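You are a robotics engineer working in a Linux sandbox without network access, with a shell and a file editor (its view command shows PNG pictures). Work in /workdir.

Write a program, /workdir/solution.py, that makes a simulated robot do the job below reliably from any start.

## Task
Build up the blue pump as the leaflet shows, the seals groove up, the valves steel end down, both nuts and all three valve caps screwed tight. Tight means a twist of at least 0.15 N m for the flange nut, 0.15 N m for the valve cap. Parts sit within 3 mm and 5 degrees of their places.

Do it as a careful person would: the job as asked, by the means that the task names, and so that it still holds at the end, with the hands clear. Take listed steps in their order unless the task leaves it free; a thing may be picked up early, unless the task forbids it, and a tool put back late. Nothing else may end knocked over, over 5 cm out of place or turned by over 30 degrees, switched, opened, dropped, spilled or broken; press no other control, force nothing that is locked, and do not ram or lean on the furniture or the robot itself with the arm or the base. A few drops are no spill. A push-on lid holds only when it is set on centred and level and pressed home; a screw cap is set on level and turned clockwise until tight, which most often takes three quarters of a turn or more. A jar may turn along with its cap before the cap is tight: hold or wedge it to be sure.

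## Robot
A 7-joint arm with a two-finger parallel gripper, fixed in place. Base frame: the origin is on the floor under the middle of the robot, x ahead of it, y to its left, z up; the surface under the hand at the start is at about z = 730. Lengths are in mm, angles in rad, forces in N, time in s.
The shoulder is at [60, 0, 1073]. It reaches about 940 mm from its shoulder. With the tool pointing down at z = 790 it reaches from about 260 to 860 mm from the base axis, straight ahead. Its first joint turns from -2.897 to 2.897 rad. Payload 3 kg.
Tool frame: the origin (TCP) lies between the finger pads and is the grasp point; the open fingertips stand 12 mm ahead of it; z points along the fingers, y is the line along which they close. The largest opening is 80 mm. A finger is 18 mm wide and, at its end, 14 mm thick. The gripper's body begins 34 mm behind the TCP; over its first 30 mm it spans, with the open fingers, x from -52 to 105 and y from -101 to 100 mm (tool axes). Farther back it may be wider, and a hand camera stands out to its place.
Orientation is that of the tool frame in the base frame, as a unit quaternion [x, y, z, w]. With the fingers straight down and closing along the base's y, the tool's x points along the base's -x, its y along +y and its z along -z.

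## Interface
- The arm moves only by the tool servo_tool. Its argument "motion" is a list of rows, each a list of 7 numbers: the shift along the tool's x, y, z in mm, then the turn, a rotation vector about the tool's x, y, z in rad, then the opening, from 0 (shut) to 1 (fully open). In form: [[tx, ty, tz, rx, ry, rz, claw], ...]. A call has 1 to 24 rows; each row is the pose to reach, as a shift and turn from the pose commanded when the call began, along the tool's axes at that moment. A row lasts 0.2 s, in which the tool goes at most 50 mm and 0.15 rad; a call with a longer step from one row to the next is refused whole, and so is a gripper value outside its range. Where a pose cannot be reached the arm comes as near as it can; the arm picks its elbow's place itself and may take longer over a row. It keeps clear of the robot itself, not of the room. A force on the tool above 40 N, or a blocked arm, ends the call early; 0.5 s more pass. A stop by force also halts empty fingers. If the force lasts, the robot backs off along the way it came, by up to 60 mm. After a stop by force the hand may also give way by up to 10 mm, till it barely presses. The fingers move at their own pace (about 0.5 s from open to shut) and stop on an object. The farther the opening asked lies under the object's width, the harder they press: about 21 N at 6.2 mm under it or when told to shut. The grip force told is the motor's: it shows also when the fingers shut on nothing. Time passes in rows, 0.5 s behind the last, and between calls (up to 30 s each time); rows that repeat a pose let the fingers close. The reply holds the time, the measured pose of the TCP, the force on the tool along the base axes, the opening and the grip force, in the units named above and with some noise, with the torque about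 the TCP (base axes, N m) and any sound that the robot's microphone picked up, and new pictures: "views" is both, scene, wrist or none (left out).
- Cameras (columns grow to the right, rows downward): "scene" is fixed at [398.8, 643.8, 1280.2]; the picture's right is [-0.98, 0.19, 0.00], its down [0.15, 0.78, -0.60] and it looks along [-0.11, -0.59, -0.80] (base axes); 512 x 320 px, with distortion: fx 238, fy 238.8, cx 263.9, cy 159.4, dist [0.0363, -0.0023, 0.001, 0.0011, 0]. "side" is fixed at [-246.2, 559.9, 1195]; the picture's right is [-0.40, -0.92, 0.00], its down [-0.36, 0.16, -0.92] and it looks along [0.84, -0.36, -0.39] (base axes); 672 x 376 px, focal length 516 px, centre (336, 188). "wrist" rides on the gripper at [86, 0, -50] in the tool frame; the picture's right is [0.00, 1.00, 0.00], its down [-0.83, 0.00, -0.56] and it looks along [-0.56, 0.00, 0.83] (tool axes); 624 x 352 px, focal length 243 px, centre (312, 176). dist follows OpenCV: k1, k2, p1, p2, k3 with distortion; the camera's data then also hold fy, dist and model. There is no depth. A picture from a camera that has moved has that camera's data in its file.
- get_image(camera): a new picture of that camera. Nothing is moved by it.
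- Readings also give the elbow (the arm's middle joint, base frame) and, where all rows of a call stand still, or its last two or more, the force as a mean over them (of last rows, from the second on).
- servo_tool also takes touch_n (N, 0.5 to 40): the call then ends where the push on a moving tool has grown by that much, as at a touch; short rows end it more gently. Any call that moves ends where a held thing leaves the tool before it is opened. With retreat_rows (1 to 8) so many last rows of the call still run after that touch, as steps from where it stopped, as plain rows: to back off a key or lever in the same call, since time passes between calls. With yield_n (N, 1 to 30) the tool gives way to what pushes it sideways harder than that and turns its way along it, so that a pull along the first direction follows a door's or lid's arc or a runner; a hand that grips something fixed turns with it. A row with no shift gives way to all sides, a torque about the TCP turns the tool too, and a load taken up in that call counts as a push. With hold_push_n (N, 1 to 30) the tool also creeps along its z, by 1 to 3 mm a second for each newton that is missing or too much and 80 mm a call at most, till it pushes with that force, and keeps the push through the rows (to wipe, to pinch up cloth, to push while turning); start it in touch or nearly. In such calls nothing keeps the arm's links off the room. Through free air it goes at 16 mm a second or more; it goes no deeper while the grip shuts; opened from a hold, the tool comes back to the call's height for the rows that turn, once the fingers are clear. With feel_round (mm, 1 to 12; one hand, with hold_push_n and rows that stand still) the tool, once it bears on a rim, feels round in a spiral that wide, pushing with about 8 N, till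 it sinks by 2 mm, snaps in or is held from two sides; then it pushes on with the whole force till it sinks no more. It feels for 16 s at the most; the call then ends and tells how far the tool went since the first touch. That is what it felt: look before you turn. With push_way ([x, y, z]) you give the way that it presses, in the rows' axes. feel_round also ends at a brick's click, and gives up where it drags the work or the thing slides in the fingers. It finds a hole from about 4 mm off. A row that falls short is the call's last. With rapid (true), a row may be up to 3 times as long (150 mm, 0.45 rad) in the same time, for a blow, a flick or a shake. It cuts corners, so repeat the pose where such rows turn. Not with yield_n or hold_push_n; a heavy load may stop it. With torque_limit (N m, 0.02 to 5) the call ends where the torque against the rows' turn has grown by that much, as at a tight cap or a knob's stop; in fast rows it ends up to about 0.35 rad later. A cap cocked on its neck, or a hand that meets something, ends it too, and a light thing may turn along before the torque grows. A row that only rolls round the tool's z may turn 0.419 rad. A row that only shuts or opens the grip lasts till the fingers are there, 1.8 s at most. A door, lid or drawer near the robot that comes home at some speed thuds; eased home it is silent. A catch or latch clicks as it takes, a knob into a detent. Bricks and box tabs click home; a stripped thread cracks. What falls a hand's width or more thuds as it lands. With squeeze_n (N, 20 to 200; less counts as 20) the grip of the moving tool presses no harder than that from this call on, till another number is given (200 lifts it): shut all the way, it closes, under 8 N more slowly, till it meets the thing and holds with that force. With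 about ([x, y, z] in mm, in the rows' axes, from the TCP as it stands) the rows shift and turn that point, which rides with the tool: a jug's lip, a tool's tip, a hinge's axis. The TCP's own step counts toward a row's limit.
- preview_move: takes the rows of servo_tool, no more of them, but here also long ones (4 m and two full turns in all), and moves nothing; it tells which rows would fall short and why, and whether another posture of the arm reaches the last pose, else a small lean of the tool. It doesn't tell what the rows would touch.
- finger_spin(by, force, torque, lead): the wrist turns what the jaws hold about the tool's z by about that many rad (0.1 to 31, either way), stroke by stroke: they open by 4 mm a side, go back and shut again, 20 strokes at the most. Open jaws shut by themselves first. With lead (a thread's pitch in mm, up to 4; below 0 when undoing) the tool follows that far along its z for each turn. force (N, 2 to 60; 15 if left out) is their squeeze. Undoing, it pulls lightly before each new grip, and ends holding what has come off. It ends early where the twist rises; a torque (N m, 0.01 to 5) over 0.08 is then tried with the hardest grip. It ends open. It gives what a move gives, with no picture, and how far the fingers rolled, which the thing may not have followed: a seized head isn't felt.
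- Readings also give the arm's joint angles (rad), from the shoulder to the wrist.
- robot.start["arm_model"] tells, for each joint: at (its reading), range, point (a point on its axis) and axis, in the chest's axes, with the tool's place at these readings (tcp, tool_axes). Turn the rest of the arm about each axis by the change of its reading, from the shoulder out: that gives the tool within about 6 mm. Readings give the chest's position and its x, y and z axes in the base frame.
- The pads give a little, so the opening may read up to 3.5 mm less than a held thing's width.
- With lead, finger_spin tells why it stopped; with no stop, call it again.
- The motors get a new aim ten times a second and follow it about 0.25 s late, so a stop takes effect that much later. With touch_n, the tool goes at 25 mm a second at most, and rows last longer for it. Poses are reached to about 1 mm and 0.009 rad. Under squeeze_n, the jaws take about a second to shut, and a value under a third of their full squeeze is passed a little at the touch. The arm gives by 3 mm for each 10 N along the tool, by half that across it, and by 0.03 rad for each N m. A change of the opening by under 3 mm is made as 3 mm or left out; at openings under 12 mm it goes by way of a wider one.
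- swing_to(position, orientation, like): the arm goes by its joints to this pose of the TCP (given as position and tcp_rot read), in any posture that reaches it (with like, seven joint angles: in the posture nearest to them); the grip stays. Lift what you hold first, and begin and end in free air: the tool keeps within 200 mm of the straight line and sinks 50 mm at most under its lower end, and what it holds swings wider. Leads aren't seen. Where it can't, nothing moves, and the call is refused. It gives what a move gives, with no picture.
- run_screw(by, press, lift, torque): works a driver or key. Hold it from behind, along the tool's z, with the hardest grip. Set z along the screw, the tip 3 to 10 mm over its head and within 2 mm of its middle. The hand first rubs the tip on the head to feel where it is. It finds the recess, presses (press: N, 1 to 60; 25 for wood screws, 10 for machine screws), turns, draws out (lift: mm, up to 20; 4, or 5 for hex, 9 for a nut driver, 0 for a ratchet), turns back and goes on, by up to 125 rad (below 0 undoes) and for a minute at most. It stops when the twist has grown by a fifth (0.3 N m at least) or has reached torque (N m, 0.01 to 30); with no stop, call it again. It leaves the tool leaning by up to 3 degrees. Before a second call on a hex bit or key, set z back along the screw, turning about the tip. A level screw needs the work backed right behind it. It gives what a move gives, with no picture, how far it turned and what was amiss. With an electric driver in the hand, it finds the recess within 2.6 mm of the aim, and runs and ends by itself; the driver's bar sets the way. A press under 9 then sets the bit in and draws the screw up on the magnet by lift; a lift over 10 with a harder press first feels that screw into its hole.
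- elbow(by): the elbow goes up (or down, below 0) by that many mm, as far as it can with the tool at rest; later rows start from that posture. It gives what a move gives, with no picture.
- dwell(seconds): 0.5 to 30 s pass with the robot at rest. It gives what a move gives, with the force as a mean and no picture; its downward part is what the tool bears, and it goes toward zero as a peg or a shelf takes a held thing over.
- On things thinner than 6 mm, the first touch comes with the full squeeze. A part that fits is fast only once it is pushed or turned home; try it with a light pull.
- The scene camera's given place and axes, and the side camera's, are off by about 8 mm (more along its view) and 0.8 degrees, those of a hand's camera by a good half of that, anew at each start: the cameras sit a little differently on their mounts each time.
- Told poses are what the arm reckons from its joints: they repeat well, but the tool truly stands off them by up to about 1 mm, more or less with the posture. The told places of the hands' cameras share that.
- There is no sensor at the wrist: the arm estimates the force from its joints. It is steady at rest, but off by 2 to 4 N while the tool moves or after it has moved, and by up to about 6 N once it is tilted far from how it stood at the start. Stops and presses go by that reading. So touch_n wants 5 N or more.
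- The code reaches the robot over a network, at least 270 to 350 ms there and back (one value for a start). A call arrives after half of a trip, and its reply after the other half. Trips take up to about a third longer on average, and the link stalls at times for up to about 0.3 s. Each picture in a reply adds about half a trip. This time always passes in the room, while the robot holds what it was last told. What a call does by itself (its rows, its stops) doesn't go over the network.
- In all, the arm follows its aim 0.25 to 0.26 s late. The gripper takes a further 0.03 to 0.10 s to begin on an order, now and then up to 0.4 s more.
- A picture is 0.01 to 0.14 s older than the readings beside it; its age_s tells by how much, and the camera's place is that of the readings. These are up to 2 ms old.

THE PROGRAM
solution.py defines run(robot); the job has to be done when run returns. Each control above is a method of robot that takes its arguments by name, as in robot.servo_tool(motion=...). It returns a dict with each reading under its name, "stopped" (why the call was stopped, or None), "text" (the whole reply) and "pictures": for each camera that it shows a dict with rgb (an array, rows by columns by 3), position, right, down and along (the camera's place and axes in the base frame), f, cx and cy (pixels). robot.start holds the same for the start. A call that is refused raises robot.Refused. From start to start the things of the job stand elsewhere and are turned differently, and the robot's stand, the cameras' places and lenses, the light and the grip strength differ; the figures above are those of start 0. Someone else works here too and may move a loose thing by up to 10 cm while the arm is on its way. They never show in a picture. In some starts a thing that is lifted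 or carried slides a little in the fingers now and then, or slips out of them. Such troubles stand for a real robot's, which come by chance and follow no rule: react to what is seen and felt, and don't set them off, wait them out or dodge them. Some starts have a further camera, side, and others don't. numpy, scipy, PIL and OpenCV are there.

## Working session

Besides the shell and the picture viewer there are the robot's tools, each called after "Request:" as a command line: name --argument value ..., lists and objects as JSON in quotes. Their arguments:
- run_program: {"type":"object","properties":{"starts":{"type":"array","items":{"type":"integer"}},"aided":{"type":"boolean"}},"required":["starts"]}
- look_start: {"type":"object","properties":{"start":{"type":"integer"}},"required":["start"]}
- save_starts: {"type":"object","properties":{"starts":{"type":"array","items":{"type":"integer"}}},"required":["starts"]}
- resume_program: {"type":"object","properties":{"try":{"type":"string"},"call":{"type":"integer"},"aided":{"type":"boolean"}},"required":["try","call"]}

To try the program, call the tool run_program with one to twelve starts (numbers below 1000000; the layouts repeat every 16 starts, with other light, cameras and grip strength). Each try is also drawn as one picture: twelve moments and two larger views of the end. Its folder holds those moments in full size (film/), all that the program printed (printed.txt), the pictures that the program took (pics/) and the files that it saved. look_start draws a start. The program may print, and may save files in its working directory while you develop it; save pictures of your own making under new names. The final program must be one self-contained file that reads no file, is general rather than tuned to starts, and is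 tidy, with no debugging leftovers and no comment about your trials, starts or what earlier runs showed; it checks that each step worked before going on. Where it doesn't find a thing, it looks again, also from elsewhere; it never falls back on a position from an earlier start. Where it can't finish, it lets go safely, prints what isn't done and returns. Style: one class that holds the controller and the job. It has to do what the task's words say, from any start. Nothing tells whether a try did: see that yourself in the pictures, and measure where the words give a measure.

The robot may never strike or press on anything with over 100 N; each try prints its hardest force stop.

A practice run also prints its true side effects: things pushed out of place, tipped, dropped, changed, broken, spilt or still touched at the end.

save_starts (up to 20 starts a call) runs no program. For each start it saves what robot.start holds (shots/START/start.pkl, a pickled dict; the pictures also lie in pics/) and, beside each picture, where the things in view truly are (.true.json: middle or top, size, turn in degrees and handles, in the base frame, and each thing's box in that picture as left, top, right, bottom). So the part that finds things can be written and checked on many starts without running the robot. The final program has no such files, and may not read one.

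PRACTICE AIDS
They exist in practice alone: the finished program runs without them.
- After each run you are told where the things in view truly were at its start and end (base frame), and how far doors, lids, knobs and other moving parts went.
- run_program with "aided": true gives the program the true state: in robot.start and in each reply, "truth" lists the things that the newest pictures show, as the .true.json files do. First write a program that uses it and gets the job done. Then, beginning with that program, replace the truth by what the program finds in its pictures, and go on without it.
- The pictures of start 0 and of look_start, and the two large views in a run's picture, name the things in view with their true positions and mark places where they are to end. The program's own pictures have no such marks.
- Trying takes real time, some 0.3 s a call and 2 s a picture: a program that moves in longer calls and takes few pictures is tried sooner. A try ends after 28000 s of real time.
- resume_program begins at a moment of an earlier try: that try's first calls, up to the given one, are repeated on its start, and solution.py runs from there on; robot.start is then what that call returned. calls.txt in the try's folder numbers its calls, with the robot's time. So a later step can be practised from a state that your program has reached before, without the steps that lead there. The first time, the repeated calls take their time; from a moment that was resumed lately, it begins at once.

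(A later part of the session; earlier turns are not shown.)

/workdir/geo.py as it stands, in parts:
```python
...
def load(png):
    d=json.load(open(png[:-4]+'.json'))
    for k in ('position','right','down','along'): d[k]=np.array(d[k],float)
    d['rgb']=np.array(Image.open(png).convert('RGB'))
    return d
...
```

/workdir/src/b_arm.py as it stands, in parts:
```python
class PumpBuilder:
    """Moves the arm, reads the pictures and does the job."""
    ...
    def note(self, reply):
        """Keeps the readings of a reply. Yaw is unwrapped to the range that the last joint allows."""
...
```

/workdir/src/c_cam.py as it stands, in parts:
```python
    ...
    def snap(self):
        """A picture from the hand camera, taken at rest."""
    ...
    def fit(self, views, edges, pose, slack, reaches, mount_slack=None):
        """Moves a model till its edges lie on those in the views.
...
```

```bash
cd /workdir && cat src/c_cam.py src/z_tmp.py src/dev.py; cat mont.py; cat o.sh
```

```text
    # -------------------------------------------------------------- cameras

    def snap(self):
        """A picture from the hand camera, taken at rest."""
        picture = self.robot.get_image(camera='wrist')['pictures']['wrist']
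        left, _, right = np.linalg.svd(np.stack([picture[k] for k in ('right', 'down', 'along')], 1))
        view = SimpleNamespace(
            rgb=np.asarray(picture['rgb']), eye=np.array(picture['position'], float), axes=left @ right,
            f=picture['f'], centre=np.array([picture['cx'], picture['cy']]) - 0.5)
        view.clear = self.finger_mask(view)
        return view

    def camera(self, view, mount=None):
        """The camera's true place and its 3 x 4 projection matrix."""
        mount = self.mount if mount is None else mount
        eye = view.eye + view.axes @ mount[:3]
        f = view.f * (1 + mount[6])
        lens = np.array([[f, 0, view.centre[0]], [0, f, view.centre[1]], [0, 0, 1]])
        matrix = lens @ (view.axes @ turn(mount[3:6])).T
        return eye, np.hstack([matrix, -matrix @ eye[:, None]])

    def project(self, view, points, mount=None):
        matrix = self.camera(view, mount)[1]
        image = points @ matrix[:, :3].T + matrix[:, 3]
        return image[..., :2] / np.maximum(image[..., 2:], 1.0)

    def finger_mask(self, view):
        """1 where the fingers do not cover the picture."""
        mask = np.ones(view.rgb.shape[:2], np.uint8)
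        slack = 1.5 if self.mount.any() else 8.0
        for side in (-1, 1):
            corners = [(x, side * (self.width / 2 + y), z)
                       for x in (-10 - slack, 10 + slack)
                       for y, z in ((-slack, 12 + slack), (15 + slack, 12 + slack), (28 + slack, -18),
                                    (-slack, -40), (30 + slack, -40))]
            pixels = self.project(view, self.position + np.array(corners) @ self.axes.T)
            cv2.fillConvexPoly(mask, cv2.convexHull(np.round(pixels).astype(np.int32)), 0)
        return mask

    def grid(self, centre, half_across, half_along, cell, back=None):
        """A level grid round `centre`: rows run toward the bench's back, columns to its left."""
        back = heading(self.back if back is None else back)
        left = np.cross(UP, back)
        rows, columns = round(half_across / cell), round(half_along / cell)
        return SimpleNamespace(origin=at_height(centre, 0) - cell * (rows * back + columns * left), cell=cell,
                               down=cell * back, right=cell * left, shape=(2 * rows + 1, 2 * columns + 1))

    @staticmethod
    def place_of(grid, row, column):
        return grid.origin + row * grid.down + column * grid.right

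    @staticmethod
    def cell_of(grid, points):
        offset = (points - grid.origin) / grid.cell ** 2
        return offset @ grid.down, offset @ grid.right

    def flatten(self, view, image, grid, z):
        """Lays an image of this view onto the grid at height z."""
        plane = np.vstack([np.stack([grid.right, grid.down, grid.origin + z * UP], 1), [0, 0, 1]])
        return cv2.warpPerspective(image, self.camera(view)[1] @ plane, grid.shape[::-1],
                                   flags=cv2.INTER_LINEAR | cv2.WARP_INVERSE_MAP)

    @staticmethod
    def nearest_edges(view, pixels, normals, reach):
        """How far along its normal each pixel has to go to lie on an edge, and whether there is one."""
        if not hasattr(view, 'smooth'):
            view.smooth = cv2.GaussianBlur(view.rgb.astype(np.float32), (0, 0), 0.6)
        steps = np.arange(-reach - 1, reach + 1.01, 0.25)
        profile = 0
        for aside in (-1, 0, 1):
            spots = (pixels + aside * normals[:, ::-1] * [1, -1])[:, None] + normals[:, None] * steps[:, None]
            spots = spots.astype(np.float32)
            profile = profile + cv2.remap(view.smooth, spots[..., 0], spots[..., 1], cv2.INTER_CUBIC) / 3
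        slope = np.linalg.norm(profile[:, 4:] - profile[:, :-4], axis=2)
        before, here, after, steps = slope[:, :-2], slope[:, 1:-1], slope[:, 2:], steps[3:-3]
        merit = np.where((here >= after) & (here > before), np.sqrt(here) * np.exp(-2 * (steps / reach) ** 2), 0)
        best = np.arange(len(pixels)), merit.argmax(1)
        fine = (before[best] - after[best]) / (2 * (before[best] - 2 * here[best] + after[best]) - 1e-9)
        found = (merit[best] > 0) & (here[best] > 1.5 + 0.04 * profile.mean((1, 2)))
        return steps[best[1]] + 0.25 * np.clip(fine, -1, 1), found

    def fit(self, views, edges, pose, slack, reaches, mount_slack=None):
        """Moves a model till its edges lie on those in the views.

        `edges(eye)` gives the model's edges in its own frame. `pose` is x, y, z, tip about x and y, and yaw;
        `slack` tells how far each may be off (0 holds it). With `mount_slack` the camera is calibrated too.
        Returns the pose and the share of the edge points in sight that were matched.
        """
        start = np.concatenate([pose, self.mount])
        slack = np.concatenate([slack, np.zeros(7) if mount_slack is None else mount_slack])
        free = np.flatnonzero(slack)
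        values, share = start.copy(), 0.0

        def axes_of(v):
            return turn([v[3], v[4], 0]) @ turn(v[5] * UP)

        def pixels_of(v, view, points):
            return self.project(view, v[:3] + points @ axes_of(v).T, v[6:])

        for reach in reaches:
            matches, in_sight = [], 0
            for view in views:
                model = edges((self.camera(view, values[6:])[0] - values[:3]) @ axes_of(values))
                pixels = pixels_of(values, view, model[:, :3])
                inside = np.all((pixels > 4) & (pixels < np.array(view.clear.shape[::-1]) - 5), 1)
                inside[inside] = view.clear[tuple(np.round(pixels[inside]).astype(int).T[::-1])] > 0
                if not inside.any():
                    continue
                model, pixels = model[inside], pixels[inside]
                tangents = pixels_of(values, view, model[:, :3] + 0.1 * model[:, 3:]) - pixels
                normals = tangents[:, ::-1] * [1, -1] / np.linalg.norm(tangents, axis=1, keepdims=True)
                offsets, found = self.nearest_edges(view, pixels, normals, reach)
                matches.append((view, model[found, :3], (pixels + normals * offsets[:, None])[found], normals[found]))
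                in_sight += len(model)

            def misfit(v):
                return np.concatenate([((pixels_of(v, view, points) - goal) * normal).sum(1)
                                       for view, points, goal, normal in matches])

            if sum(len(match[1]) for match in matches) < 8:
                return start[:6], 0.0
            error = misfit(values)
            slopes = np.stack([(misfit(values + 1e-3 * slack[k] * np.eye(13)[k]) - error) / 1e-3 for k in free], 1)
            drift = (values - start)[free] / slack[free]
            change = np.zeros(len(free))
            for _ in range(12):
                weight = 1 / (1 + ((error + slopes @ change) / (0.2 * reach)) ** 2) ** 2
                change = np.linalg.solve(slopes.T @ (slopes * weight[:, None]) + np.eye(len(free)),
                                         -slopes.T @ (weight * error) - drift)
            values[free] += change * slack[free]
            share = np.sum(abs(error + slopes @ change) < 0.8) / in_sight
        self.mount = values[6:]
        return values[:6], share

    # ----------------------------------------------------------------- pump

    def pump_guesses(self):
        """Places in the scene camera's picture with something blue amid green, the likeliest first."""
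        picture = self.robot.get_image(camera='scene')['pictures']['scene']
        cell = 4.0
        x, y = np.meshgrid(np.arange(-100, 950, cell), np.arange(-850, 850, cell), indexing='ij')
        points = np.stack([x, y, np.full_like(x, BENCH + 25)], -1).reshape(-1, 3) - picture['position']
        points = points @ np.stack([picture[k] for k in ('right', 'down', 'along')], 1)
        points[:, 2] = np.maximum(points[:, 2], 0.4 * np.linalg.norm(points[:, :2], axis=1))
        lens = np.array([[picture['f'], 0, picture['cx']], [0, picture.get('fy', picture['f']), picture['cy']],
                         [0, 0, 1]], float)
        pixels = cv2.projectPoints(points, LEVEL, LEVEL, lens, np.array(picture.get('dist', [0.0] * 5), float))[0]
        flat = cv2.remap(np.asarray(picture['rgb']), pixels.reshape(*x.shape, 2).astype(np.float32), None,
                         cv2.INTER_LINEAR)
        red, green, blue = cv2.split(np.log(cv2.GaussianBlur(flat.astype(np.float32), (0, 0), 0.7) + 6))
        bluish = ramp(blue - red, 0.15, 0.45) * ramp(blue - green, 0.03, 0.18)
        greenish = ((green - red > 0.05) & (green - blue > 0.05)).astype(np.float32)
        merit = cv2.GaussianBlur(bluish, (0, 0), 45 / cell) * cv2.GaussianBlur(greenish, (0, 0), 70 / cell) ** 2
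        merit[abs(np.hypot(x - SHOULDER[0], y) - 540) > 220] = 0
        guesses = []
        for _ in range(5):
            best = np.unravel_index(merit.argmax(), merit.shape)
            guesses.append(np.array([x[best], y[best], BENCH]))
            merit[np.hypot(x - x[best], y - y[best]) < 170] = -1
        return guesses

    def spot_pump(self, view, near):
        """The pose of the best match for a pale plate between two blue flanks."""
        grid = self.grid(near, 260, 260, 2.5, back=0.0)
        flat = self.flatten(view, view.rgb, grid, PLATE - 4).astype(np.float32)
        red, green, blue = cv2.split(np.log(cv2.GaussianBlur(flat, (0, 0), 0.7) + 6))
        light, bluish = (red + green + blue) / 3, ramp(blue - red, 0, 0.4)
        greenish = ramp(green - (red + blue) / 2, 0, 0.2)
        x, y = np.meshgrid(*[np.arange(-130, 131, grid.cell)] * 2, indexing='ij')
        best = (-np.inf,)
        for yaw in np.radians(np.arange(-90, 90, 3)):
            across, along = abs(x * math.cos(yaw) + y * math.sin(yaw)), abs(y * math.cos(yaw) - x * math.sin(yaw))
            top, sides, ends = [(zone / zone.sum()).astype(np.float32) for zone in (
                (across < 23) & (along < 106), (abs(across - 31) < 5) & (along < 75),
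                (across < 23) & (abs(along - 117) < 8))]
            merit = (cv2.filter2D(np.minimum(light, 5.0), -1, top - 0.7 * sides - 0.3 * ends)
                     + cv2.filter2D(bluish, -1, 1.5 * sides - top) - cv2.filter2D(greenish, -1, top + 0.5 * sides))
            cell = np.unravel_index(merit.argmax(), merit.shape)
            if merit[cell] > best[0]:
                best = merit[cell], np.array([*self.place_of(grid, *cell)[:2], BENCH, 0, 0, yaw])
        return best[1]

    def on_bench(self, across, along, z):
        """A point given from the pump's middle: toward the bench's back, and to its left."""
        return at_height(self.pump + across * heading(self.back) + along * heading(self.back + math.pi / 2), z)

    def set_pump(self, pose):
        self.pump = pose[:3]
        self.back = wrap(pose[5] if heading(pose[5]) @ self.pump > 0 else pose[5] + math.pi)

    @staticmethod
    def pitched(yaw, angle):
        """The lean that tips the hand camera's view down by `angle`, toward the vertical."""
        return angle * heading(yaw + math.pi / 2)

    def look_from(self, position, yaw, pitch=0.0):
        self.go(position, yaw, self.pitched(yaw, pitch))
        return self.snap()

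    def find_pump(self):
        """Finds the pump and, on its edges, calibrates the hand camera."""
        self.opening = 0.0
        for guess in self.pump_guesses():
            yaw = bearing(guess)
            self.mount = np.zeros(7)
            view = self.look_from(at_height(guess - 70 * heading(yaw), 1050), yaw, 0.3)
            pose, _ = self.fit([view], pump_edges, self.spot_pump(view, guess), [20, 20, 20, 0, 0, 0.1], (5, 3))
            pose, share = self.fit([view], pump_edges, pose, [9, 9, 9, 0.02, 0.02, 0.05], (3, 2))
            DBG('guess', guess, pose, share)
            if share > 0.5:
                break
        else:
            raise Unfinished('the pump was not found')
        pose[2:5] = BENCH, 0, 0
        self.set_pump(pose)
        views = [view]
        for turned, across, z, pitch in ((0, -40, 960, 0.4), (-0.9, 0, 930, 0.1), (0.9, 0, 930, 0.1),
                                         (1.57, 0, 940, 0.4), (2.4, 0, 930, 0.1), (3.14, 10, 940, 0.3)):
            views.append(self.look_from(self.on_bench(across, 0, z), self.back + turned, pitch))
        mount_slack = [8, 8, 12, 0.015, 0.015, 0.015, 0.004]
        pose, share = self.fit(views, pump_edges, pose, [15, 15, 2, 0, 0, 0.05], (12, 9, 6, 4, 3), mount_slack)
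        self.set_pump(pose)
        DBG('calib', pose, share, self.mount)
        if share < 0.5:
            raise Unfinished('the hand camera could not be calibrated on the pump')
        self.opening = 70.0
        for turned, along, z in ((3.14, 0, 885), (1.57, 50, 885), (1.57, 50, 848), (1.57, 0, 885), (0, 0, 885),
                                 (-1.57, 0, 885), (-1.57, -50, 848), (-1.57, -50, 885)):
            views.append(self.look_from(self.on_bench(0, along, z), self.back + turned))
        pose, share = self.fit(views[1:], pump_edges, pose, [5, 5, 1, 0, 0, 0.02], (4, 3, 2, 2, 2), mount_slack)
        self.set_pump(pose)
        DBG('calib', pose, share, self.mount)
        return views

    def survey(self):
        self.opening = 0.0
        self.go(at_height(self.position, 930), self.yaw)
        views = []
        for across, turned, pitch, alongs in ((-130, 0, 0.3, (-150, 20, 190)), (-10, 0, 0.3, (190, 20, -150))):
            for along in alongs:
                views.append(self.look_from(self.on_bench(across, along, 930), self.back + turned, pitch))
        self.go(self.on_bench(0, -60, 930), self.back + math.pi / 2)
        for across, turned, pitch, alongs in ((-40, math.pi, 0.3, (-150, 20, 190)), (80, math.pi, 0.45, (190, 20, -150))):
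            for along in alongs:
                views.append(self.look_from(self.on_bench(across, along, 930), self.back + turned, pitch))
                DBG(self.on_bench(across, along, 930) - self.position, self.stopped)
        return views


def run(robot):
    job = PumpBuilder(robot)
    job.find_pump()
    job.survey()


# ---- development logging ----
import pickle as _pk, time as _tm
np.set_printoptions(precision=3,suppress=True,linewidth=200)
_out=[]
def DBG(*x):
    s=' '.join(str(np.round(v,3)) if isinstance(v,(float,np.floating)) else str(v) for v in x)
    _out.append(s)
    if globals().get('_ECHO'): print(s)
class _Log:
    def __init__(s,robot):
        s._r=robot; s.start=robot.start; s.Refused=robot.Refused; s.calls=[('start',{},robot.start)]
    def __getattr__(s,name):
        f=getattr(s._r,name)
        def g(**kw):
            try: r=f(**kw)
            except s.Refused as e:
                s.calls.append((name,kw,{'refused':str(e)})); DBG('REFUSED',name,e); raise
            s.calls.append((name,kw,s._strip(r)))
            if r.get('stopped') and 'limit' in r['stopped']: DBG('  !!',len(s.calls)-1,r['position'],r['stopped'][:90])
            return r
        return g
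    def _strip(s,r):
        r=dict(r)
        if r.get('pictures'): r['pictures']={c:{k:v for k,v in p.items() if k!='rgb'} for c,p in r['pictures'].items()}
        return r
    def save(s):
        s.calls[0]=('start',{},s._strip(s.start))
        _pk.dump(s.calls,open('log.pkl','wb')); open('out.txt','w').write('\n'.join(_out)+'\n')
_run=run
def run(robot):
    global _L
    _L=_Log(robot); _out.clear(); t=_tm.time()
    try: _run(_L)
    finally: DBG('wall',_tm.time()-t,'cpu',_tm.process_time()); _L.save()
import sys
from PIL import Image, ImageDraw
def mont(files,out,cols=3,scale=1,crop=None):
    ims=[Image.open(f).convert('RGB') for f in files]
    if crop: ims=[i.crop(crop) for i in ims]
    w,h=ims[0].size; w=int(w*scale);h=int(h*scale)
    rows=(len(ims)+cols-1)//cols
    M=Image.new('RGB',(w*cols,h*rows))
    for i,im in enumerate(ims):
        im=im.resize((w,h),Image.LANCZOS); ImageDraw.Draw(im).text((2,2),str(files[i]).split('/')[-1],fill=(255,255,0))
        M.paste(im,((i%cols)*w,(i//cols)*h))
    M.save(out)
if __name__=='__main__':
    mont(sys.argv[4:],sys.argv[1],int(sys.argv[2]),float(sys.argv[3]))
cat $(ls -d runs/* | tail -1)/out.txt | sed 's/the force on the tool changed by as much as was asked; the commanded pose now lies on the row.s line, as far along as the tool got/TOUCH/; s/; the commanded pose is now the measured one//'
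```

```bash
cd /workdir && cat src/a_head.py src/b_arm.py src/c_cam.py src/z_tmp.py src/dev.py > solution.py && python3 -c "import ast;ast.parse(open('solution.py').read())" && ls runs | tail -5
```

```text
018_start1
019_start1
020_start1
021_start14
021_start9
```

Request:
run_program --starts '[0,1,2,3,4,5,6,7]' --aided true

```text
start 0: the program ran to its end; ended at 78 s after 57 calls; force stops 0; side effects: none; picture: runs/022_start0/film.png
truly, at the start (base frame, mm): alloy pump head middle [457.0, 164.0, 755.0], turned -46.0 degrees; hollow dowel middle [700.0, 425.0, 736.0], turned 68.0 degrees; hollow dowel middle [496.0, 572.0, 736.0], turned 25.0 degrees; seal retainer middle [376.0, 527.0, 735.0], turned 139.0 degrees; cup seal middle [410.0, 332.0, 734.0], turned 84.0 degrees; cage valve middle [583.0, 69.0, 742.0], turned 85.0 degrees; seal retainer middle [649.0, 455.0, 735.0], turned -154.0 degrees; cup seal middle [449.0, 431.0, 734.0], turned -127.0 degrees; cage valve middle [576.0, 180.0, 742.0], turned -40.0 degrees; seal retainer middle [467.0, 278.0, 735.0], turned -30.0 degrees; cup seal middle [534.0, 522.0, 734.0], turned -101.0 degrees; cage valve middle [717.0, 342.0, 742.0], turned 15.0 degrees; flange nut middle [750.0, 303.0, 737.0], turned 44.0 degrees; flange nut middle [771.0, 248.0, 737.0], turned -51.0 degrees; valve cap middle [613.0, 14.0, 739.0], turned 90.0 degrees; valve cap middle [689.0, 112.0, 739.0], turned -22.0 degrees
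truly, at the end (base frame, mm): alloy pump head middle [457.0, 164.0, 755.0], turned -46.0 degrees; hollow dowel middle [700.0, 425.0, 736.0], turned 68.0 degrees; hollow dowel middle [496.0, 572.0, 736.0], turned 25.0 degrees; seal retainer middle [376.0, 527.0, 735.0], turned 139.0 degrees; cup seal middle [410.0, 332.0, 734.0], turned 84.0 degrees; cage valve middle [583.0, 69.0, 742.0], turned 85.0 degrees; seal retainer middle [649.0, 455.0, 735.0], turned -154.0 degrees; cup seal middle [449.0, 431.0, 734.0], turned -127.0 degrees; cage valve middle [576.0, 180.0, 742.0], turned -40.0 degrees; seal retainer middle [467.0, 278.0, 735.0], turned -30.0 degrees; cup seal middle [534.0, 522.0, 734.0], turned -101.0 degrees; cage valve middle [717.0, 342.0, 742.0], turned 15.0 degrees; flange nut middle [750.0, 303.0, 737.0], turned 44.0 degrees; flange nut middle [771.0, 248.0, 737.0], turned -51.0 degrees; valve cap middle [613.0, 14.0, 739.0], turned 90.0 degrees; valve cap middle [689.0, 112.0, 739.0], turned -22.0 degrees

start 1: the program ran to its end; ended at 81 s after 57 calls; force stops 0; side effects: none; picture: runs/022_start1/film.png
truly, at the start (base frame, mm): alloy pump head middle [484.0, -130.0, 755.0], turned 79.0 degrees; hollow dowel middle [572.0, 179.0, 736.0], turned 87.0 degrees; hollow dowel middle [471.0, 7.0, 736.0], turned -151.0 degrees; seal retainer middle [492.0, 94.0, 735.0], turned -165.0 degrees; cup seal middle [397.0, -13.0, 734.0], turned -1.0 degrees; cage valve middle [637.0, -318.0, 742.0], turned -132.0 degrees; seal retainer middle [400.0, 221.0, 735.0], turned -44.0 degrees; cup seal middle [713.0, 252.0, 734.0], turned 155.0 degrees; cage valve middle [662.0, -228.0, 742.0], turned -175.0 degrees;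 seal retainer middle [685.0, 79.0, 735.0], turned 40.0 degrees; cup seal middle [618.0, 194.0, 734.0], turned 13.0 degrees; cage valve middle [706.0, -166.0, 742.0], turned -68.0 degrees; flange nut middle [775.0, -242.0, 737.0], turned -50.0 degrees; flange nut middle [705.0, -10.0, 737.0], turned -148.0 degrees; valve cap middle [489.0, -274.0, 739.0], turned 167.0 degrees; valve cap middle [609.0, -255.0, 739.0], turned -133.0 degrees
truly, at the end (base frame, mm): alloy pump head middle [484.0, -130.0, 755.0], turned 79.0 degrees; hollow dowel middle [572.0, 179.0, 736.0], turned 87.0 degrees; hollow dowel middle [471.0, 7.0, 736.0], turned -151.0 degrees; seal retainer middle [492.0, 94.0, 735.0], turned -165.0 degrees; cup seal middle [397.0, -13.0, 734.0], turned -1.0 degrees; cage valve middle [637.0, -318.0, 742.0], turned -132.0 degrees; seal retainer middle [400.0, 221.0, 735.0], turned -44.0 degrees; cup seal middle [713.0, 252.0, 734.0], turned 155.0 degrees; cage valve middle [662.0, -228.0, 742.0], turned -175.0 degrees; seal retainer middle [685.0, 79.0, 735.0], turned 40.0 degrees; cup seal middle [618.0, 194.0, 734.0], turned 13.0 degrees; cage valve middle [706.0, -166.0, 742.0], turned -68.0 degrees; flange nut middle [775.0, -242.0, 737.0], turned -50.0 degrees; flange nut middle [705.0, -10.0, 737.0], turned -148.0 degrees; valve cap middle [489.0, -274.0, 739.0], turned 167.0 degrees; valve cap middle [609.0, -255.0, 739.0], turned -133.0 degrees

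start 2: the program ran to its end; ended at 78 s after 57 calls; force stops 0; side effects: none; picture: runs/022_start2/film.png
truly, at the start (base frame, mm): alloy pump head middle [336.0, -422.0, 755.0], turned 62.0 degrees; hollow dowel middle [620.0, -505.0, 736.0], turned 34.0 degrees; hollow dowel middle [441.0, -273.0, 736.0], turned -43.0 degrees; seal retainer middle [444.0, -600.0, 735.0], turned -122.0 degrees; cup seal middle [475.0, -147.0, 734.0], turned 62.0 degrees; cage valve middle [239.0, -390.0, 742.0], turned -163.0 degrees; seal retainer middle [723.0, -527.0, 735.0], turned -122.0 degrees; cup seal middle [559.0, -478.0, 734.0], turned 42.0 degrees; cage valve middle [233.0, -631.0, 742.0], turned -140.0 degrees; seal retainer middle [496.0, -523.0, 735.0], turned 70.0 degrees; cup seal middle [582.0, -412.0, 734.0], turned -46.0 degrees; cage valve middle [326.0, -689.0, 742.0], turned -80.0 degrees; flange nut middle [517.0, -592.0, 737.0], turned -62.0 degrees; flange nut middle [142.0, -692.0, 737.0], turned 78.0 degrees; valve cap middle [305.0, -328.0, 739.0], turned 5.0 degrees; valve cap middle [235.0, -717.0, 739.0], turned 170.0 degrees
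truly, at the end (base frame, mm): alloy pump head middle [336.0, -422.0, 755.0], turned 62.0 degrees; hollow dowel middle [620.0, -505.0, 736.0], turned 34.0 degrees; hollow dowel middle [441.0, -273.0, 736.0], turned -43.0 degrees; seal retainer middle [444.0, -600.0, 735.0], turned -122.0 degrees; cup seal middle [475.0, -147.0, 734.0], turned 62.0 degrees; cage valve middle [239.0, -390.0, 742.0], turned -163.0 degrees; seal retainer middle [723.0, -527.0, 735.0], turned -122.0 degrees; cup seal middle [559.0, -478.0, 734.0], turned 42.0 degrees; cage valve middle [233.0, -631.0, 742.0], turned -140.0 degrees; seal retainer middle [496.0, -523.0, 735.0], turned 70.0 degrees; cup seal middle [582.0, -412.0, 734.0], turned -46.0 degrees; cage valve middle [326.0, -689.0, 742.0], turned -80.0 degrees; flange nut middle [517.0, -592.0, 737.0], turned -62.0 degrees; flange nut middle [142.0, -692.0, 737.0], turned 78.0 degrees; valve cap middle [305.0, -328.0, 739.0], turned 5.0 degrees; valve cap middle [235.0, -717.0, 739.0], turned 170.0 degrees

start 3: the program ran to its end; ended at 83 s after 57 calls; force stops 0; side effects: none; picture: runs/022_start3/film.png
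truly, at the start (base frame, mm): alloy pump head middle [390.0, 189.0, 755.0], turned 149.0 degrees; hollow dowel middle [621.0, 352.0, 736.0], turned -18.0 degrees; hollow dowel middle [565.0, 392.0, 736.0], turned -132.0 degrees; seal retainer middle [292.0, 361.0, 735.0], turned 112.0 degrees; cup seal middle [218.0, 385.0, 734.0], turned -40.0 degrees; cage valve middle [579.0, 123.0, 742.0], turned -60.0 degrees; seal retainer middle [534.0, 460.0, 735.0], turned 120.0 degrees; cup seal middle [388.0, 434.0, 734.0], turned 52.0 degrees; cage valve middle [560.0, 166.0, 742.0], turned -34.0 degrees; seal retainer middle [421.0, 498.0, 735.0], turned -174.0 degrees; cup seal middle [432.0, 617.0, 734.0], turned 57.0 degrees; cage valve middle [671.0, 277.0, 742.0], turned -24.0 degrees; flange nut middle [762.0, 246.0, 737.0], turned 129.0 degrees; flange nut middle [606.0, 435.0, 737.0], turned -133.0 degrees; valve cap middle [479.0, 65.0, 739.0], turned -70.0 degrees; valve cap middle [499.0, 217.0, 739.0], turned -134.0 degrees
truly, at the end (base frame, mm): alloy pump head middle [390.0, 189.0, 755.0], turned 149.0 degrees; hollow dowel middle [621.0, 352.0, 736.0], turned -18.0 degrees; hollow dowel middle [565.0, 392.0, 736.0], turned -132.0 degrees; seal retainer middle [292.0, 361.0, 735.0], turned 112.0 degrees; cup seal middle [218.0, 385.0, 734.0], turned -40.0 degrees; cage valve middle [579.0, 123.0, 742.0], turned -60.0 degrees; seal retainer middle [534.0, 460.0, 735.0], turned 120.0 degrees; cup seal middle [388.0, 434.0, 734.0], turned 52.0 degrees; cage valve middle [560.0, 166.0, 742.0], turned -34.0 degrees; seal retainer middle [421.0, 498.0, 735.0], turned -174.0 degrees; cup seal middle [432.0, 617.0, 734.0], turned 57.0 degrees; cage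 valve middle [671.0, 277.0, 742.0], turned -24.0 degrees; flange nut middle [762.0, 246.0, 737.0], turned 129.0 degrees; flange nut middle [606.0, 435.0, 737.0], turned -133.0 degrees; valve cap middle [479.0, 65.0, 739.0], turned -70.0 degrees; valve cap middle [499.0, 217.0, 739.0], turned -134.0 degrees

start 4: the program crashed; ended at 23 s after 15 calls; force stops 0; side effects: none; picture: runs/022_start4/film.png
truly, at the start (base frame, mm): alloy pump head middle [396.0, 318.0, 755.0], turned 122.0 degrees; hollow dowel middle [252.0, 416.0, 736.0], turned 127.0 degrees; hollow dowel middle [330.0, 658.0, 736.0], turned 168.0 degrees; seal retainer middle [179.0, 390.0, 735.0], turned -42.0 degrees; cup seal middle [326.0, 243.0, 734.0], turned 125.0 degrees; cage valve middle [487.0, 69.0, 742.0], turned -158.0 degrees; seal retainer middle [480.0, 544.0, 735.0], turned 160.0 degrees; cup seal middle [512.0, 480.0, 734.0], turned -98.0 degrees; cage valve middle [442.0, 143.0, 742.0], turned -130.0 degrees; seal retainer middle [333.0, 521.0, 735.0], turned 14.0 degrees; cup seal middle [388.0, 601.0, 734.0], turned -88.0 degrees; cage valve middle [633.0, 290.0, 742.0], turned -38.0 degrees; flange nut middle [769.0, 303.0, 737.0], turned -59.0 degrees; flange nut middle [705.0, 285.0, 737.0], turned 131.0 degrees; valve cap middle [386.0, 194.0, 739.0], turned -123.0 degrees; valve cap middle [558.0, 53.0, 739.0], turned 10.0 degrees
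truly, at the end (base frame, mm): alloy pump head middle [396.0, 318.0, 755.0], turned 122.0 degrees; hollow dowel middle [252.0, 416.0, 736.0], turned 127.0 degrees; hollow dowel middle [330.0, 658.0, 736.0], turned 168.0 degrees; seal retainer middle [179.0, 390.0, 735.0], turned -42.0 degrees; cup seal middle [326.0, 243.0, 734.0], turned 125.0 degrees; cage valve middle [487.0, 69.0, 742.0], turned -158.0 degrees; seal retainer middle [480.0, 544.0, 735.0], turned 160.0 degrees; cup seal middle [512.0, 480.0, 734.0], turned -98.0 degrees; cage valve middle [442.0, 143.0, 742.0], turned -130.0 degrees; seal retainer middle [333.0, 521.0, 735.0], turned 14.0 degrees; cup seal middle [388.0, 601.0, 734.0], turned -88.0 degrees; cage valve middle [633.0, 290.0, 742.0], turned -38.0 degrees; flange nut middle [769.0, 303.0, 737.0], turned -59.0 degrees; flange nut middle [705.0, 285.0, 737.0], turned 131.0 degrees; valve cap middle [386.0, 194.0, 739.0], turned -123.0 degrees; valve cap middle [558.0, 53.0, 739.0], turned 10.0 degrees
Traceback (most recent call last):
  File "solution.py", line 482, in run
    try: _run(_L)
         ~~~~^^^^
  File "solution.py", line 446, in run
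    job.find_pump()
    ~~~~~~~~~~~~~^^
  File "solution.py", line 419, in find_pump
    raise Unfinished('the hand camera could not be calibrated on the pump')
<run_path>.Unfinished: the hand camera could not be calibrated on the pump

start 5: the program ran to its end; ended at 76 s after 57 calls; force stops 0; side effects: none; picture: runs/022_start5/film.png
truly, at the start (base frame, mm): alloy pump head middle [490.0, -95.0, 755.0], turned -75.0 degrees; hollow dowel middle [468.0, 138.0, 736.0], turned -140.0 degrees; hollow dowel middle [404.0, -21.0, 736.0], turned -105.0 degrees; seal retainer middle [702.0, -211.0, 735.0], turned 141.0 degrees; cup seal middle [417.0, 94.0, 734.0], turned 138.0 degrees; cage valve middle [516.0, -381.0, 742.0], turned -74.0 degrees; seal retainer middle [397.0, 34.0, 735.0], turned -119.0 degrees; cup seal middle [678.0, -88.0, 734.0], turned 15.0 degrees; cage valve middle [582.0, -378.0, 742.0], turned -93.0 degrees; seal retainer middle [557.0, 105.0, 735.0], turned -111.0 degrees; cup seal middle [649.0, -7.0, 734.0], turned -89.0 degrees; cage valve middle [533.0, -344.0, 742.0], turned 151.0 degrees; flange nut middle [682.0, -286.0, 737.0], turned -27.0 degrees; flange nut middle [697.0, -382.0, 737.0], turned 79.0 degrees; valve cap middle [416.0, -366.0, 739.0], turned 51.0 degrees; valve cap middle [639.0, -386.0, 739.0], turned -73.0 degrees
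truly, at the end (base frame, mm): alloy pump head middle [490.0, -95.0, 755.0], turned -75.0 degrees; hollow dowel middle [468.0, 138.0, 736.0], turned -140.0 degrees; hollow dowel middle [404.0, -21.0, 736.0], turned -105.0 degrees; seal retainer middle [702.0, -211.0, 735.0], turned 141.0 degrees; cup seal middle [417.0, 94.0, 734.0], turned 138.0 degrees; cage valve middle [516.0, -381.0, 742.0], turned -74.0 degrees; seal retainer middle [397.0, 34.0, 735.0], turned -119.0 degrees; cup seal middle [678.0, -88.0, 734.0], turned 15.0 degrees; cage valve middle [582.0, -378.0, 742.0], turned -93.0 degrees; seal retainer middle [557.0, 105.0, 735.0], turned -111.0 degrees; cup seal middle [649.0, -7.0, 734.0], turned -89.0 degrees; cage valve middle [533.0, -344.0, 742.0], turned 151.0 degrees; flange nut middle [682.0, -286.0, 737.0], turned -27.0 degrees; flange nut middle [697.0, -382.0, 737.0], turned 79.0 degrees; valve cap middle [416.0, -366.0, 739.0], turned 51.0 degrees; valve cap middle [639.0, -386.0, 739.0], turned -73.0 degrees

start 6: the program ran to its end; ended at 79 s after 57 calls; force stops 0; side effects: none; picture: runs/022_start6/film.png
truly, at the start (base frame, mm): alloy pump head middle [430.0, -301.0, 755.0], turned -137.0 degrees; hollow dowel middle [672.0, -353.0, 736.0], turned 158.0 degrees; hollow dowel middle [611.0, -365.0, 736.0], turned 168.0 degrees; seal retainer middle [380.0, -243.0, 735.0], turned 56.0 degrees; cup seal middle [579.0, -279.0, 734.0], turned 130.0 degrees; cage valve middle [288.0, -395.0, 742.0], turned -103.0 degrees; seal retainer middle [169.0, -440.0, 735.0], turned 126.0 degrees; cup seal middle [593.0, -513.0, 734.0], turned -82.0 degrees; cage valve middle [297.0, -628.0, 742.0], turned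 -118.0 degrees; seal retainer middle [532.0, -559.0, 735.0], turned -113.0 degrees; cup seal middle [720.0, -455.0, 734.0], turned 108.0 degrees; cage valve middle [431.0, -646.0, 742.0], turned -75.0 degrees; flange nut middle [235.0, -601.0, 737.0], turned -84.0 degrees; flange nut middle [331.0, -692.0, 737.0], turned 110.0 degrees; valve cap middle [295.0, -477.0, 739.0], turned -98.0 degrees; valve cap middle [195.0, -553.0, 739.0], turned -134.0 degrees
truly, at the end (base frame, mm): alloy pump head middle [430.0, -301.0, 755.0], turned -137.0 degrees; hollow dowel middle [672.0, -353.0, 736.0], turned 158.0 degrees; hollow dowel middle [611.0, -365.0, 736.0], turned 168.0 degrees; seal retainer middle [380.0, -243.0, 735.0], turned 56.0 degrees; cup seal middle [579.0, -279.0, 734.0], turned 130.0 degrees; cage valve middle [288.0, -395.0, 742.0], turned -103.0 degrees; seal retainer middle [169.0, -440.0, 735.0], turned 126.0 degrees; cup seal middle [593.0, -513.0, 734.0], turned -82.0 degrees; cage valve middle [297.0, -628.0, 742.0], turned -118.0 degrees; seal retainer middle [532.0, -559.0, 735.0], turned -113.0 degrees; cup seal middle [720.0, -455.0, 734.0], turned 108.0 degrees; cage valve middle [431.0, -646.0, 742.0], turned -75.0 degrees; flange nut middle [235.0, -601.0, 737.0], turned -84.0 degrees; flange nut middle [331.0, -692.0, 737.0], turned 110.0 degrees; valve cap middle [295.0, -477.0, 739.0], turned -98.0 degrees; valve cap middle [195.0, -553.0, 739.0], turned -134.0 degrees

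start 7: the program ran to its end; ended at 82 s after 57 calls; force stops 0; side effects: none; picture: runs/022_start7/film.png
truly, at the start (base frame, mm): alloy pump head middle [366.0, -81.0, 755.0], turned -101.0 degrees; hollow dowel middle [657.0, -182.0, 736.0], turned -29.0 degrees; hollow dowel middle [479.0, 179.0, 736.0], turned 80.0 degrees; seal retainer middle [368.0, 172.0, 735.0], turned -3.0 degrees; cup seal middle [429.0, 161.0, 734.0], turned -139.0 degrees; cage valve middle [339.0, -262.0, 742.0], turned 15.0 degrees; seal retainer middle [312.0, 165.0, 735.0], turned 145.0 degrees; cup seal middle [594.0, -133.0, 734.0], turned -108.0 degrees; cage valve middle [490.0, -262.0, 742.0], turned 50.0 degrees; seal retainer middle [505.0, 103.0, 735.0], turned 130.0 degrees; cup seal middle [597.0, 229.0, 734.0], turned 106.0 degrees; cage valve middle [579.0, -84.0, 742.0], turned 38.0 degrees; flange nut middle [539.0, -340.0, 737.0], turned 16.0 degrees; flange nut middle [651.0, -126.0, 737.0], turned -61.0 degrees; valve cap middle [284.0, -113.0, 739.0], turned -77.0 degrees; valve cap middle [391.0, -308.0, 739.0], turned -57.0 degrees
truly, at the end (base frame, mm): alloy pump head middle [366.0, -81.0, 755.0], turned -101.0 degrees; hollow dowel middle [657.0, -182.0, 736.0], turned -29.0 degrees; hollow dowel middle [479.0, 179.0, 736.0], turned 80.0 degrees; seal retainer middle [368.0, 172.0, 735.0], turned -3.0 degrees; cup seal middle [429.0, 161.0, 734.0], turned -139.0 degrees; cage valve middle [339.0, -262.0, 742.0], turned 15.0 degrees; seal retainer middle [312.0, 165.0, 735.0], turned 145.0 degrees; cup seal middle [594.0, -133.0, 734.0], turned -108.0 degrees; cage valve middle [490.0, -262.0, 742.0], turned 50.0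 degrees; seal retainer middle [505.0, 103.0, 735.0], turned 130.0 degrees; cup seal middle [597.0, 229.0, 734.0], turned 106.0 degrees; cage valve middle [579.0, -84.0, 742.0], turned 38.0 degrees; flange nut middle [539.0, -340.0, 737.0], turned 16.0 degrees; flange nut middle [651.0, -126.0, 737.0], turned -61.0 degrees; valve cap middle [284.0, -113.0, 739.0], turned -77.0 degrees; valve cap middle [391.0, -308.0, 739.0], turned -57.0 degrees
```

```bash
cd /workdir && for s in 0 1 2 3 4 5 6 7; do echo == $s; grep -v '^\[' runs/022_start$s/out.txt; done; ls runs/022_start4/pics; python3 mont.py v/m.png 3 0.8 runs/022_start4/pics/*.png
```

```text
== 0
guess [616. 342. 730.] [569.367 338.905 732.687  -0.001  -0.002   0.792] 0.865
calib [575.169 336.182 728.85    0.      0.      0.785] 0.845 [-6.275  3.207  4.307  0.003  0.002  0.007  0.   ]
calib [575.146 336.16  728.789   0.      0.      0.787] 0.85 [-6.332  2.927  4.251  0.002  0.002  0.005  0.001]
wall 77.434 cpu 1.306
== 1
guess [576. -14. 730.] [596.695 -72.517 715.853  -0.003   0.004  -0.007] 0.934
calib [595.077 -69.549 730.132   0.      0.     -0.002] 0.859 [  0.438   0.767 -14.155  -0.004   0.006  -0.004   0.   ]
calib [595.018 -69.603 730.377   0.      0.      0.001] 0.827 [  0.24    0.88  -14.569  -0.004   0.006  -0.006   0.001]
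wall 87.159 cpu 1.283
== 2
guess [ 460. -470.  730.] [ 403.545 -504.186  728.536    0.008    0.005   -0.789] 0.9
calib [ 405.991 -505.118  730.004    0.       0.      -0.789] 0.803 [ 1.487 -2.407 -0.284 -0.011 -0.001 -0.002 -0.001]
calib [ 406.063 -505.214  730.298    0.       0.      -0.789] 0.795 [ 1.261 -2.418 -0.6   -0.011  0.    -0.002 -0.002]
wall 86.843 cpu 1.327
== 3
guess [556. 358. 730.] [506.588 341.265 731.166   0.001   0.001   0.791] 0.808
calib [507.262 339.544 736.951   0.      0.      0.767] 0.51 [ 2.929  0.668 -5.34  -0.    -0.014  0.024 -0.001]
calib [507.477 339.421 737.187   0.      0.      0.769] 0.388 [ 1.886 -0.358 -4.049 -0.004 -0.011  0.023 -0.003]
wall 85.193 cpu 1.35
== 4
guess [540. 370. 730.] [473.561 376.351 730.171   0.005  -0.005   0.796] 0.761
calib [473.915 373.416 726.389   0.      0.      0.764] 0.48 [ 3.967 -2.793  2.156  0.003 -0.019  0.032  0.001]
wall 23.847 cpu 0.967
== 5
guess [ 540. -206.  730.] [ 597.634 -167.551  724.575    0.008    0.004   -0.003] 0.933
calib [ 595.548 -168.66   730.323    0.       0.      -0.   ] 0.862 [ 0.547 -0.681 -5.257 -0.003 -0.006 -0.006 -0.001]
calib [ 595.487 -168.647  730.375    0.       0.       0.001] 0.804 [ 0.519 -0.561 -5.367 -0.003 -0.006 -0.007 -0.001]
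wall 83.887 cpu 1.348
== 6
guess [ 392. -474.  730.] [ 438.97  -471.194  734.047   -0.013    0.005   -0.779] 0.945
calib [ 442.533 -470.386  730.409    0.       0.      -0.787] 0.797 [ 0.204  4.158  4.527  0.011  0.009  0.01  -0.001]
calib [ 442.504 -470.453  730.226    0.       0.      -0.786] 0.779 [ 0.29   4.235  4.767  0.011  0.008  0.009 -0.001]
wall 85.517 cpu 1.343
== 7
guess [460.  14. 730.] [494.208 -64.307 733.044   0.006  -0.001   0.002] 0.858
calib [495.436 -70.252 730.666   0.      0.     -0.002] 0.774 [-2.626  0.255  3.435  0.    -0.007  0.    -0.001]
calib [495.388 -70.273 730.52    0.      0.     -0.   ] 0.741 [-2.84   0.517  3.599  0.002 -0.006 -0.001 -0.002]
wall 81.772 cpu 1.311
000_scene.json
000_scene.png
000_side.json
000_side.png
000_wrist.json
000_wrist.png
001_scene.json
001_scene.png
003_wrist.json
003_wrist.png
006_wrist.json
006_wrist.png
008_wrist.json
008_wrist.png
011_wrist.json
011_wrist.png
013_wrist.json
013_wrist.png
016_wrist.json
016_wrist.png
018_wrist.json
018_wrist.png
```

View /workdir/v/m.png

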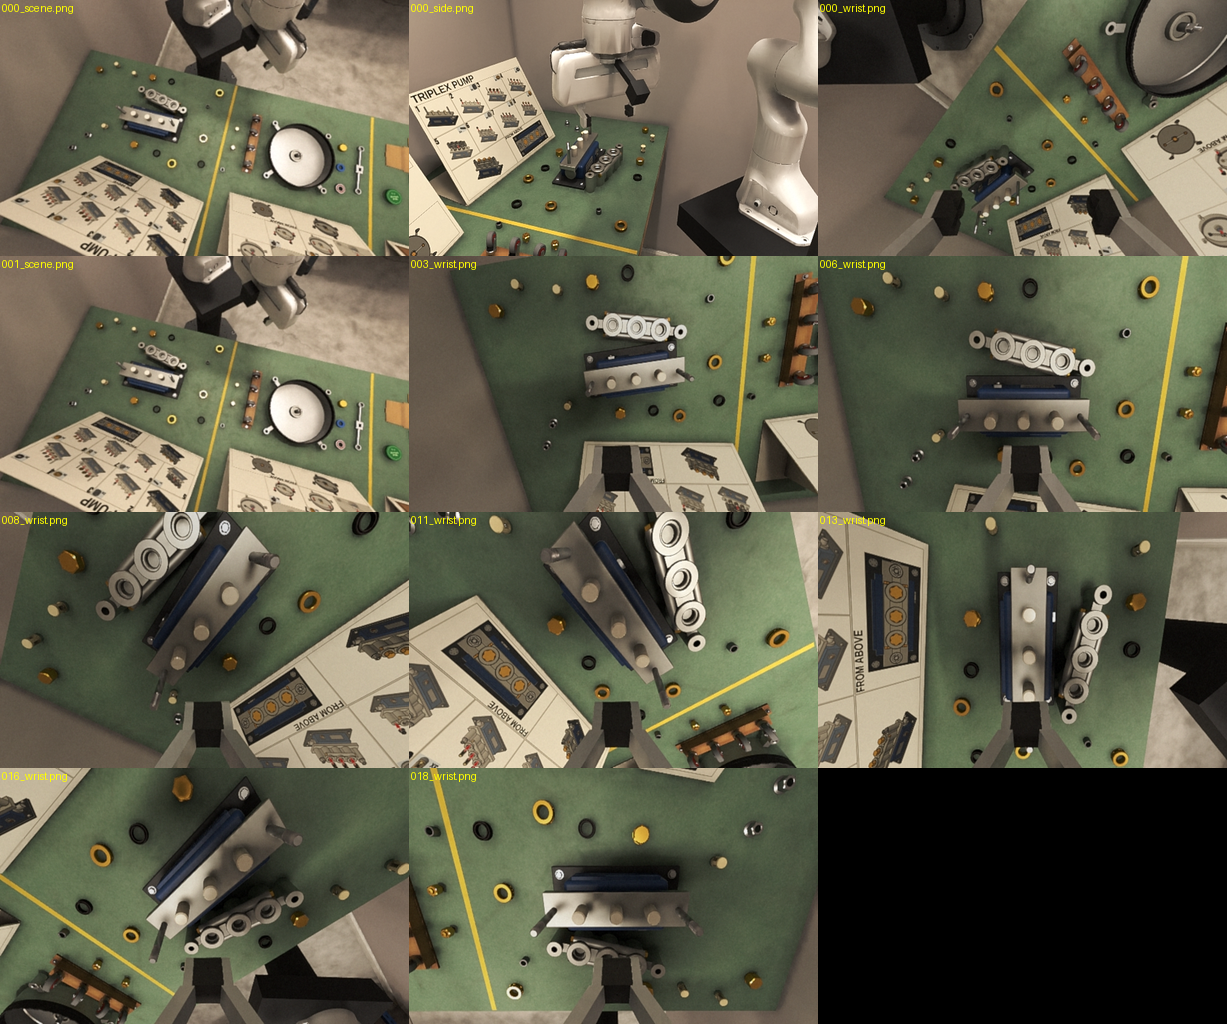

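```bash
cd /workdir && cat > rp.py <<'EOF'
"""offline replay helpers"""
import pickle, glob, os, sys, numpy as np, cv2, types
from PIL import Image
np.set_printoptions(precision=3,suppress=True,linewidth=200)
def load_src(files):
    m=types.ModuleType('sol'); src=''.join(open('/workdir/src/'+f).read() for f in files)
    m.DBG=lambda *x: print(*[np.round(v,3) if isinstance(v,(float,np.floating)) else v for v in x])
    open('/tmp/sol_cat.py','w').write(src)
    exec(compile(src,'/tmp/sol_cat.py','exec'),m.__dict__); return m
class Fake:
    Refused=Exception
    def __init__(s,run):
        s.calls=pickle.load(open(run+'/log.pkl','rb')); s.start=s.calls[0][2]
        files=sorted(f for f in glob.glob(run+'/pics/*.png') if not os.path.basename(f).startswith('000_'))
        s.shots=[]; k=0; last=s.start
        for i,(name,kw,r) in enumerate(s.calls[1:],1):
            if 'position' in r: last=r
            for c,p in (r.get('pictures') or {}).items():
                f=files[k]; k+=1; assert c in f,(c,f)
                s.shots.append((c,f,p,last,r,i))
    def get_image(s,camera):
        c,f,p,last,r,i=s.cur
        p=dict(p); p['rgb']=np.array(Image.open(f).convert('RGB'))
        return {'pictures':{c:p}}
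def view(job,fake,k):
    sh=[x for x in fake.shots if x[0]=='wrist'][k]
    fake.cur=sh; job.note(sh[3]); v=job.snap(); v.file=sh[1]; v.truth=sh[4].get('truth'); v.call=sh[5]; v.tcp=job.position.copy(); v.width=job.width
    return v
def nviews(fake): return len([x for x in fake.shots if x[0]=='wrist'])
EOF
cat > t5.py <<'EOF'
from rp import *
import time
S=load_src(['a_head.py','b_arm.py','c_cam.py'])
ms=np.array([8, 8, 12, 0.015, 0.015, 0.015, 0.004])
for s in range(8):
    fk=Fake(f'runs/022_start{s}'); job=S.PumpBuilder(fk)
    g=[l for l in open(f'runs/022_start{s}/out.txt') if l.startswith('guess')][-1]
    pose0=np.array(g.split('[')[2].split(']')[0].split(),float); pose0[2:5]=730,0,0
    V=[view(job,fk,k) for k in range(7)]
    out=[]
    for name in ('old','seq','seq2','small'):
        job.mount=np.zeros(7); pose=pose0.copy(); t=time.time()
        if name=='old': pose,sh=job.fit(V,S.pump_edges,pose,[15,15,2,0,0,.05],(12,9,6,4,3),ms)
        if name=='small': pose,sh=job.fit(V,S.pump_edges,pose,[15,15,2,0,0,.05],(6,6,5,5,4,4,3,3),ms)
        if name=='seq':
            for n in range(1,8): pose,sh=job.fit(V[:n],S.pump_edges,pose,[15,15,1,0,0,.05],(6,4,3),ms)
        if name=='seq2':
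            for n in range(1,8): pose,sh=job.fit(V[:n],S.pump_edges,pose,[15,15,1,0,0,.05],(9,6,4,3),ms)
        print(s,name,pose[[0,1,2,5]],round(sh,2),job.mount,round(time.time()-t,2))
EOF
python3 t5.py
```

```text
0 old [571.234 340.779 741.308   0.811] 0.55 [-4.058  4.433 -9.822 -0.003  0.012 -0.016  0.004] 0.13
0 seq [575.169 336.18  728.79    0.785] 0.84 [-6.285  3.193  4.295  0.003  0.002  0.007  0.001] 0.23
0 seq2 [575.169 336.182 728.799   0.785] 0.84 [-6.28   3.197  4.278  0.003  0.002  0.007  0.001] 0.34
0 small [571.268 340.872 741.762   0.813] 0.57 [ -3.765   4.84  -10.05   -0.002   0.012  -0.018   0.004] 0.16
1 old [595.078 -69.549 730.135  -0.002] 0.86 [  0.44    0.767 -14.155  -0.004   0.006  -0.004   0.   ] 0.13
1 seq [602.519 -74.297 731.215  -0.044] 0.39 [-0.022  0.962  1.693 -0.026 -0.002  0.037 -0.005] 0.22
1 seq2 [595.075 -69.547 730.337  -0.002] 0.86 [  0.455   0.889 -14.358  -0.004   0.006  -0.004   0.   ] 0.34
1 small [595.077 -69.546 730.139  -0.002] 0.86 [  0.437   0.765 -14.147  -0.004   0.006  -0.004   0.   ] 0.16
2 old [ 405.991 -505.119  730.009   -0.789] 0.8 [ 1.489 -2.407 -0.288 -0.011 -0.001 -0.002 -0.001] 0.13
2 seq [ 405.991 -505.121  729.984   -0.789] 0.8 [ 1.476 -2.444 -0.164 -0.011 -0.    -0.002 -0.002] 0.24
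2 seq2 [ 405.991 -505.119  729.983   -0.789] 0.8 [ 1.479 -2.447 -0.161 -0.011 -0.    -0.002 -0.002] 0.35
2 small [ 405.99  -505.118  729.998   -0.789] 0.8 [ 1.484 -2.413 -0.283 -0.011 -0.    -0.002 -0.001] 0.16
3 old [506.973 339.785 737.554   0.769] 0.52 [ 2.798  0.615 -6.369 -0.001 -0.012  0.022 -0.   ] 0.12
3 seq [505.801 336.131 729.382   0.788] 0.85 [-1.904 -3.409  0.502  0.002 -0.005  0.003  0.002] 0.21
3 seq2 [505.802 336.131 729.378   0.788] 0.85 [-1.903 -3.418  0.512  0.002 -0.005  0.003  0.002] 0.35
3 small [505.783 340.28  727.412   0.827] 0.56 [-6.647 -0.315  4.63   0.004  0.019 -0.034 -0.001] 0.16
4 old [473.368 374.414 728.876   0.758] 0.49 [ 4.604 -2.181  0.007  0.003 -0.018  0.036 -0.001] 0.13
4 seq [471.172 370.868 730.364   0.786] 0.82 [-1.049 -2.195 -2.374  0.008 -0.006  0.009 -0.   ] 0.24
4 seq2 [471.175 370.867 730.368   0.786] 0.82 [-1.039 -2.198 -2.375  0.008 -0.006  0.009 -0.   ] 0.34
4 small [471.244 375.788 727.285   0.823] 0.54 [-5.54   0.199  2.387  0.005  0.018 -0.027  0.   ] 0.15
5 old [ 595.547 -168.66   730.346   -0.   ] 0.86 [ 0.547 -0.675 -5.279 -0.003 -0.006 -0.006 -0.001] 0.12
5 seq [ 595.548 -168.659  730.424   -0.   ] 0.86 [ 0.57  -0.655 -5.206 -0.003 -0.006 -0.006 -0.002] 0.21
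5 seq2 [ 595.548 -168.659  730.408   -0.   ] 0.86 [ 0.572 -0.661 -5.219 -0.003 -0.006 -0.006 -0.002] 0.31
5 small [ 595.545 -168.658  730.356   -0.   ] 0.87 [ 0.54  -0.66  -5.282 -0.003 -0.006 -0.006 -0.001] 0.15
6 old [ 442.533 -470.387  730.403   -0.787] 0.8 [ 0.207  4.151  4.545  0.011  0.009  0.01  -0.001] 0.12
6 seq [ 442.529 -470.383  730.594   -0.787] 0.8 [ 0.198  4.268  4.462  0.011  0.009  0.01  -0.001] 0.22
6 seq2 [ 442.533 -470.384  730.601   -0.787] 0.8 [ 0.21   4.26   4.491  0.011  0.009  0.01  -0.001] 0.32
6 small [ 442.53  -470.383  730.419   -0.787] 0.8 [ 0.217  4.163  4.536  0.011  0.009  0.01  -0.001] 0.15
7 old [495.435 -70.25  730.664  -0.002] 0.78 [-2.623  0.258  3.438  0.001 -0.007  0.    -0.001] 0.11
7 seq [495.432 -70.25  730.69   -0.002] 0.78 [-2.645  0.261  3.647  0.001 -0.007  0.    -0.002] 0.19
7 seq2 [495.429 -70.254 730.696  -0.002] 0.78 [-2.651  0.253  3.663  0.    -0.007  0.    -0.002] 0.29
7 small [495.431 -70.247 730.672  -0.002] 0.77 [-2.603  0.252  3.409  0.    -0.007  0.    -0.001] 0.14
```

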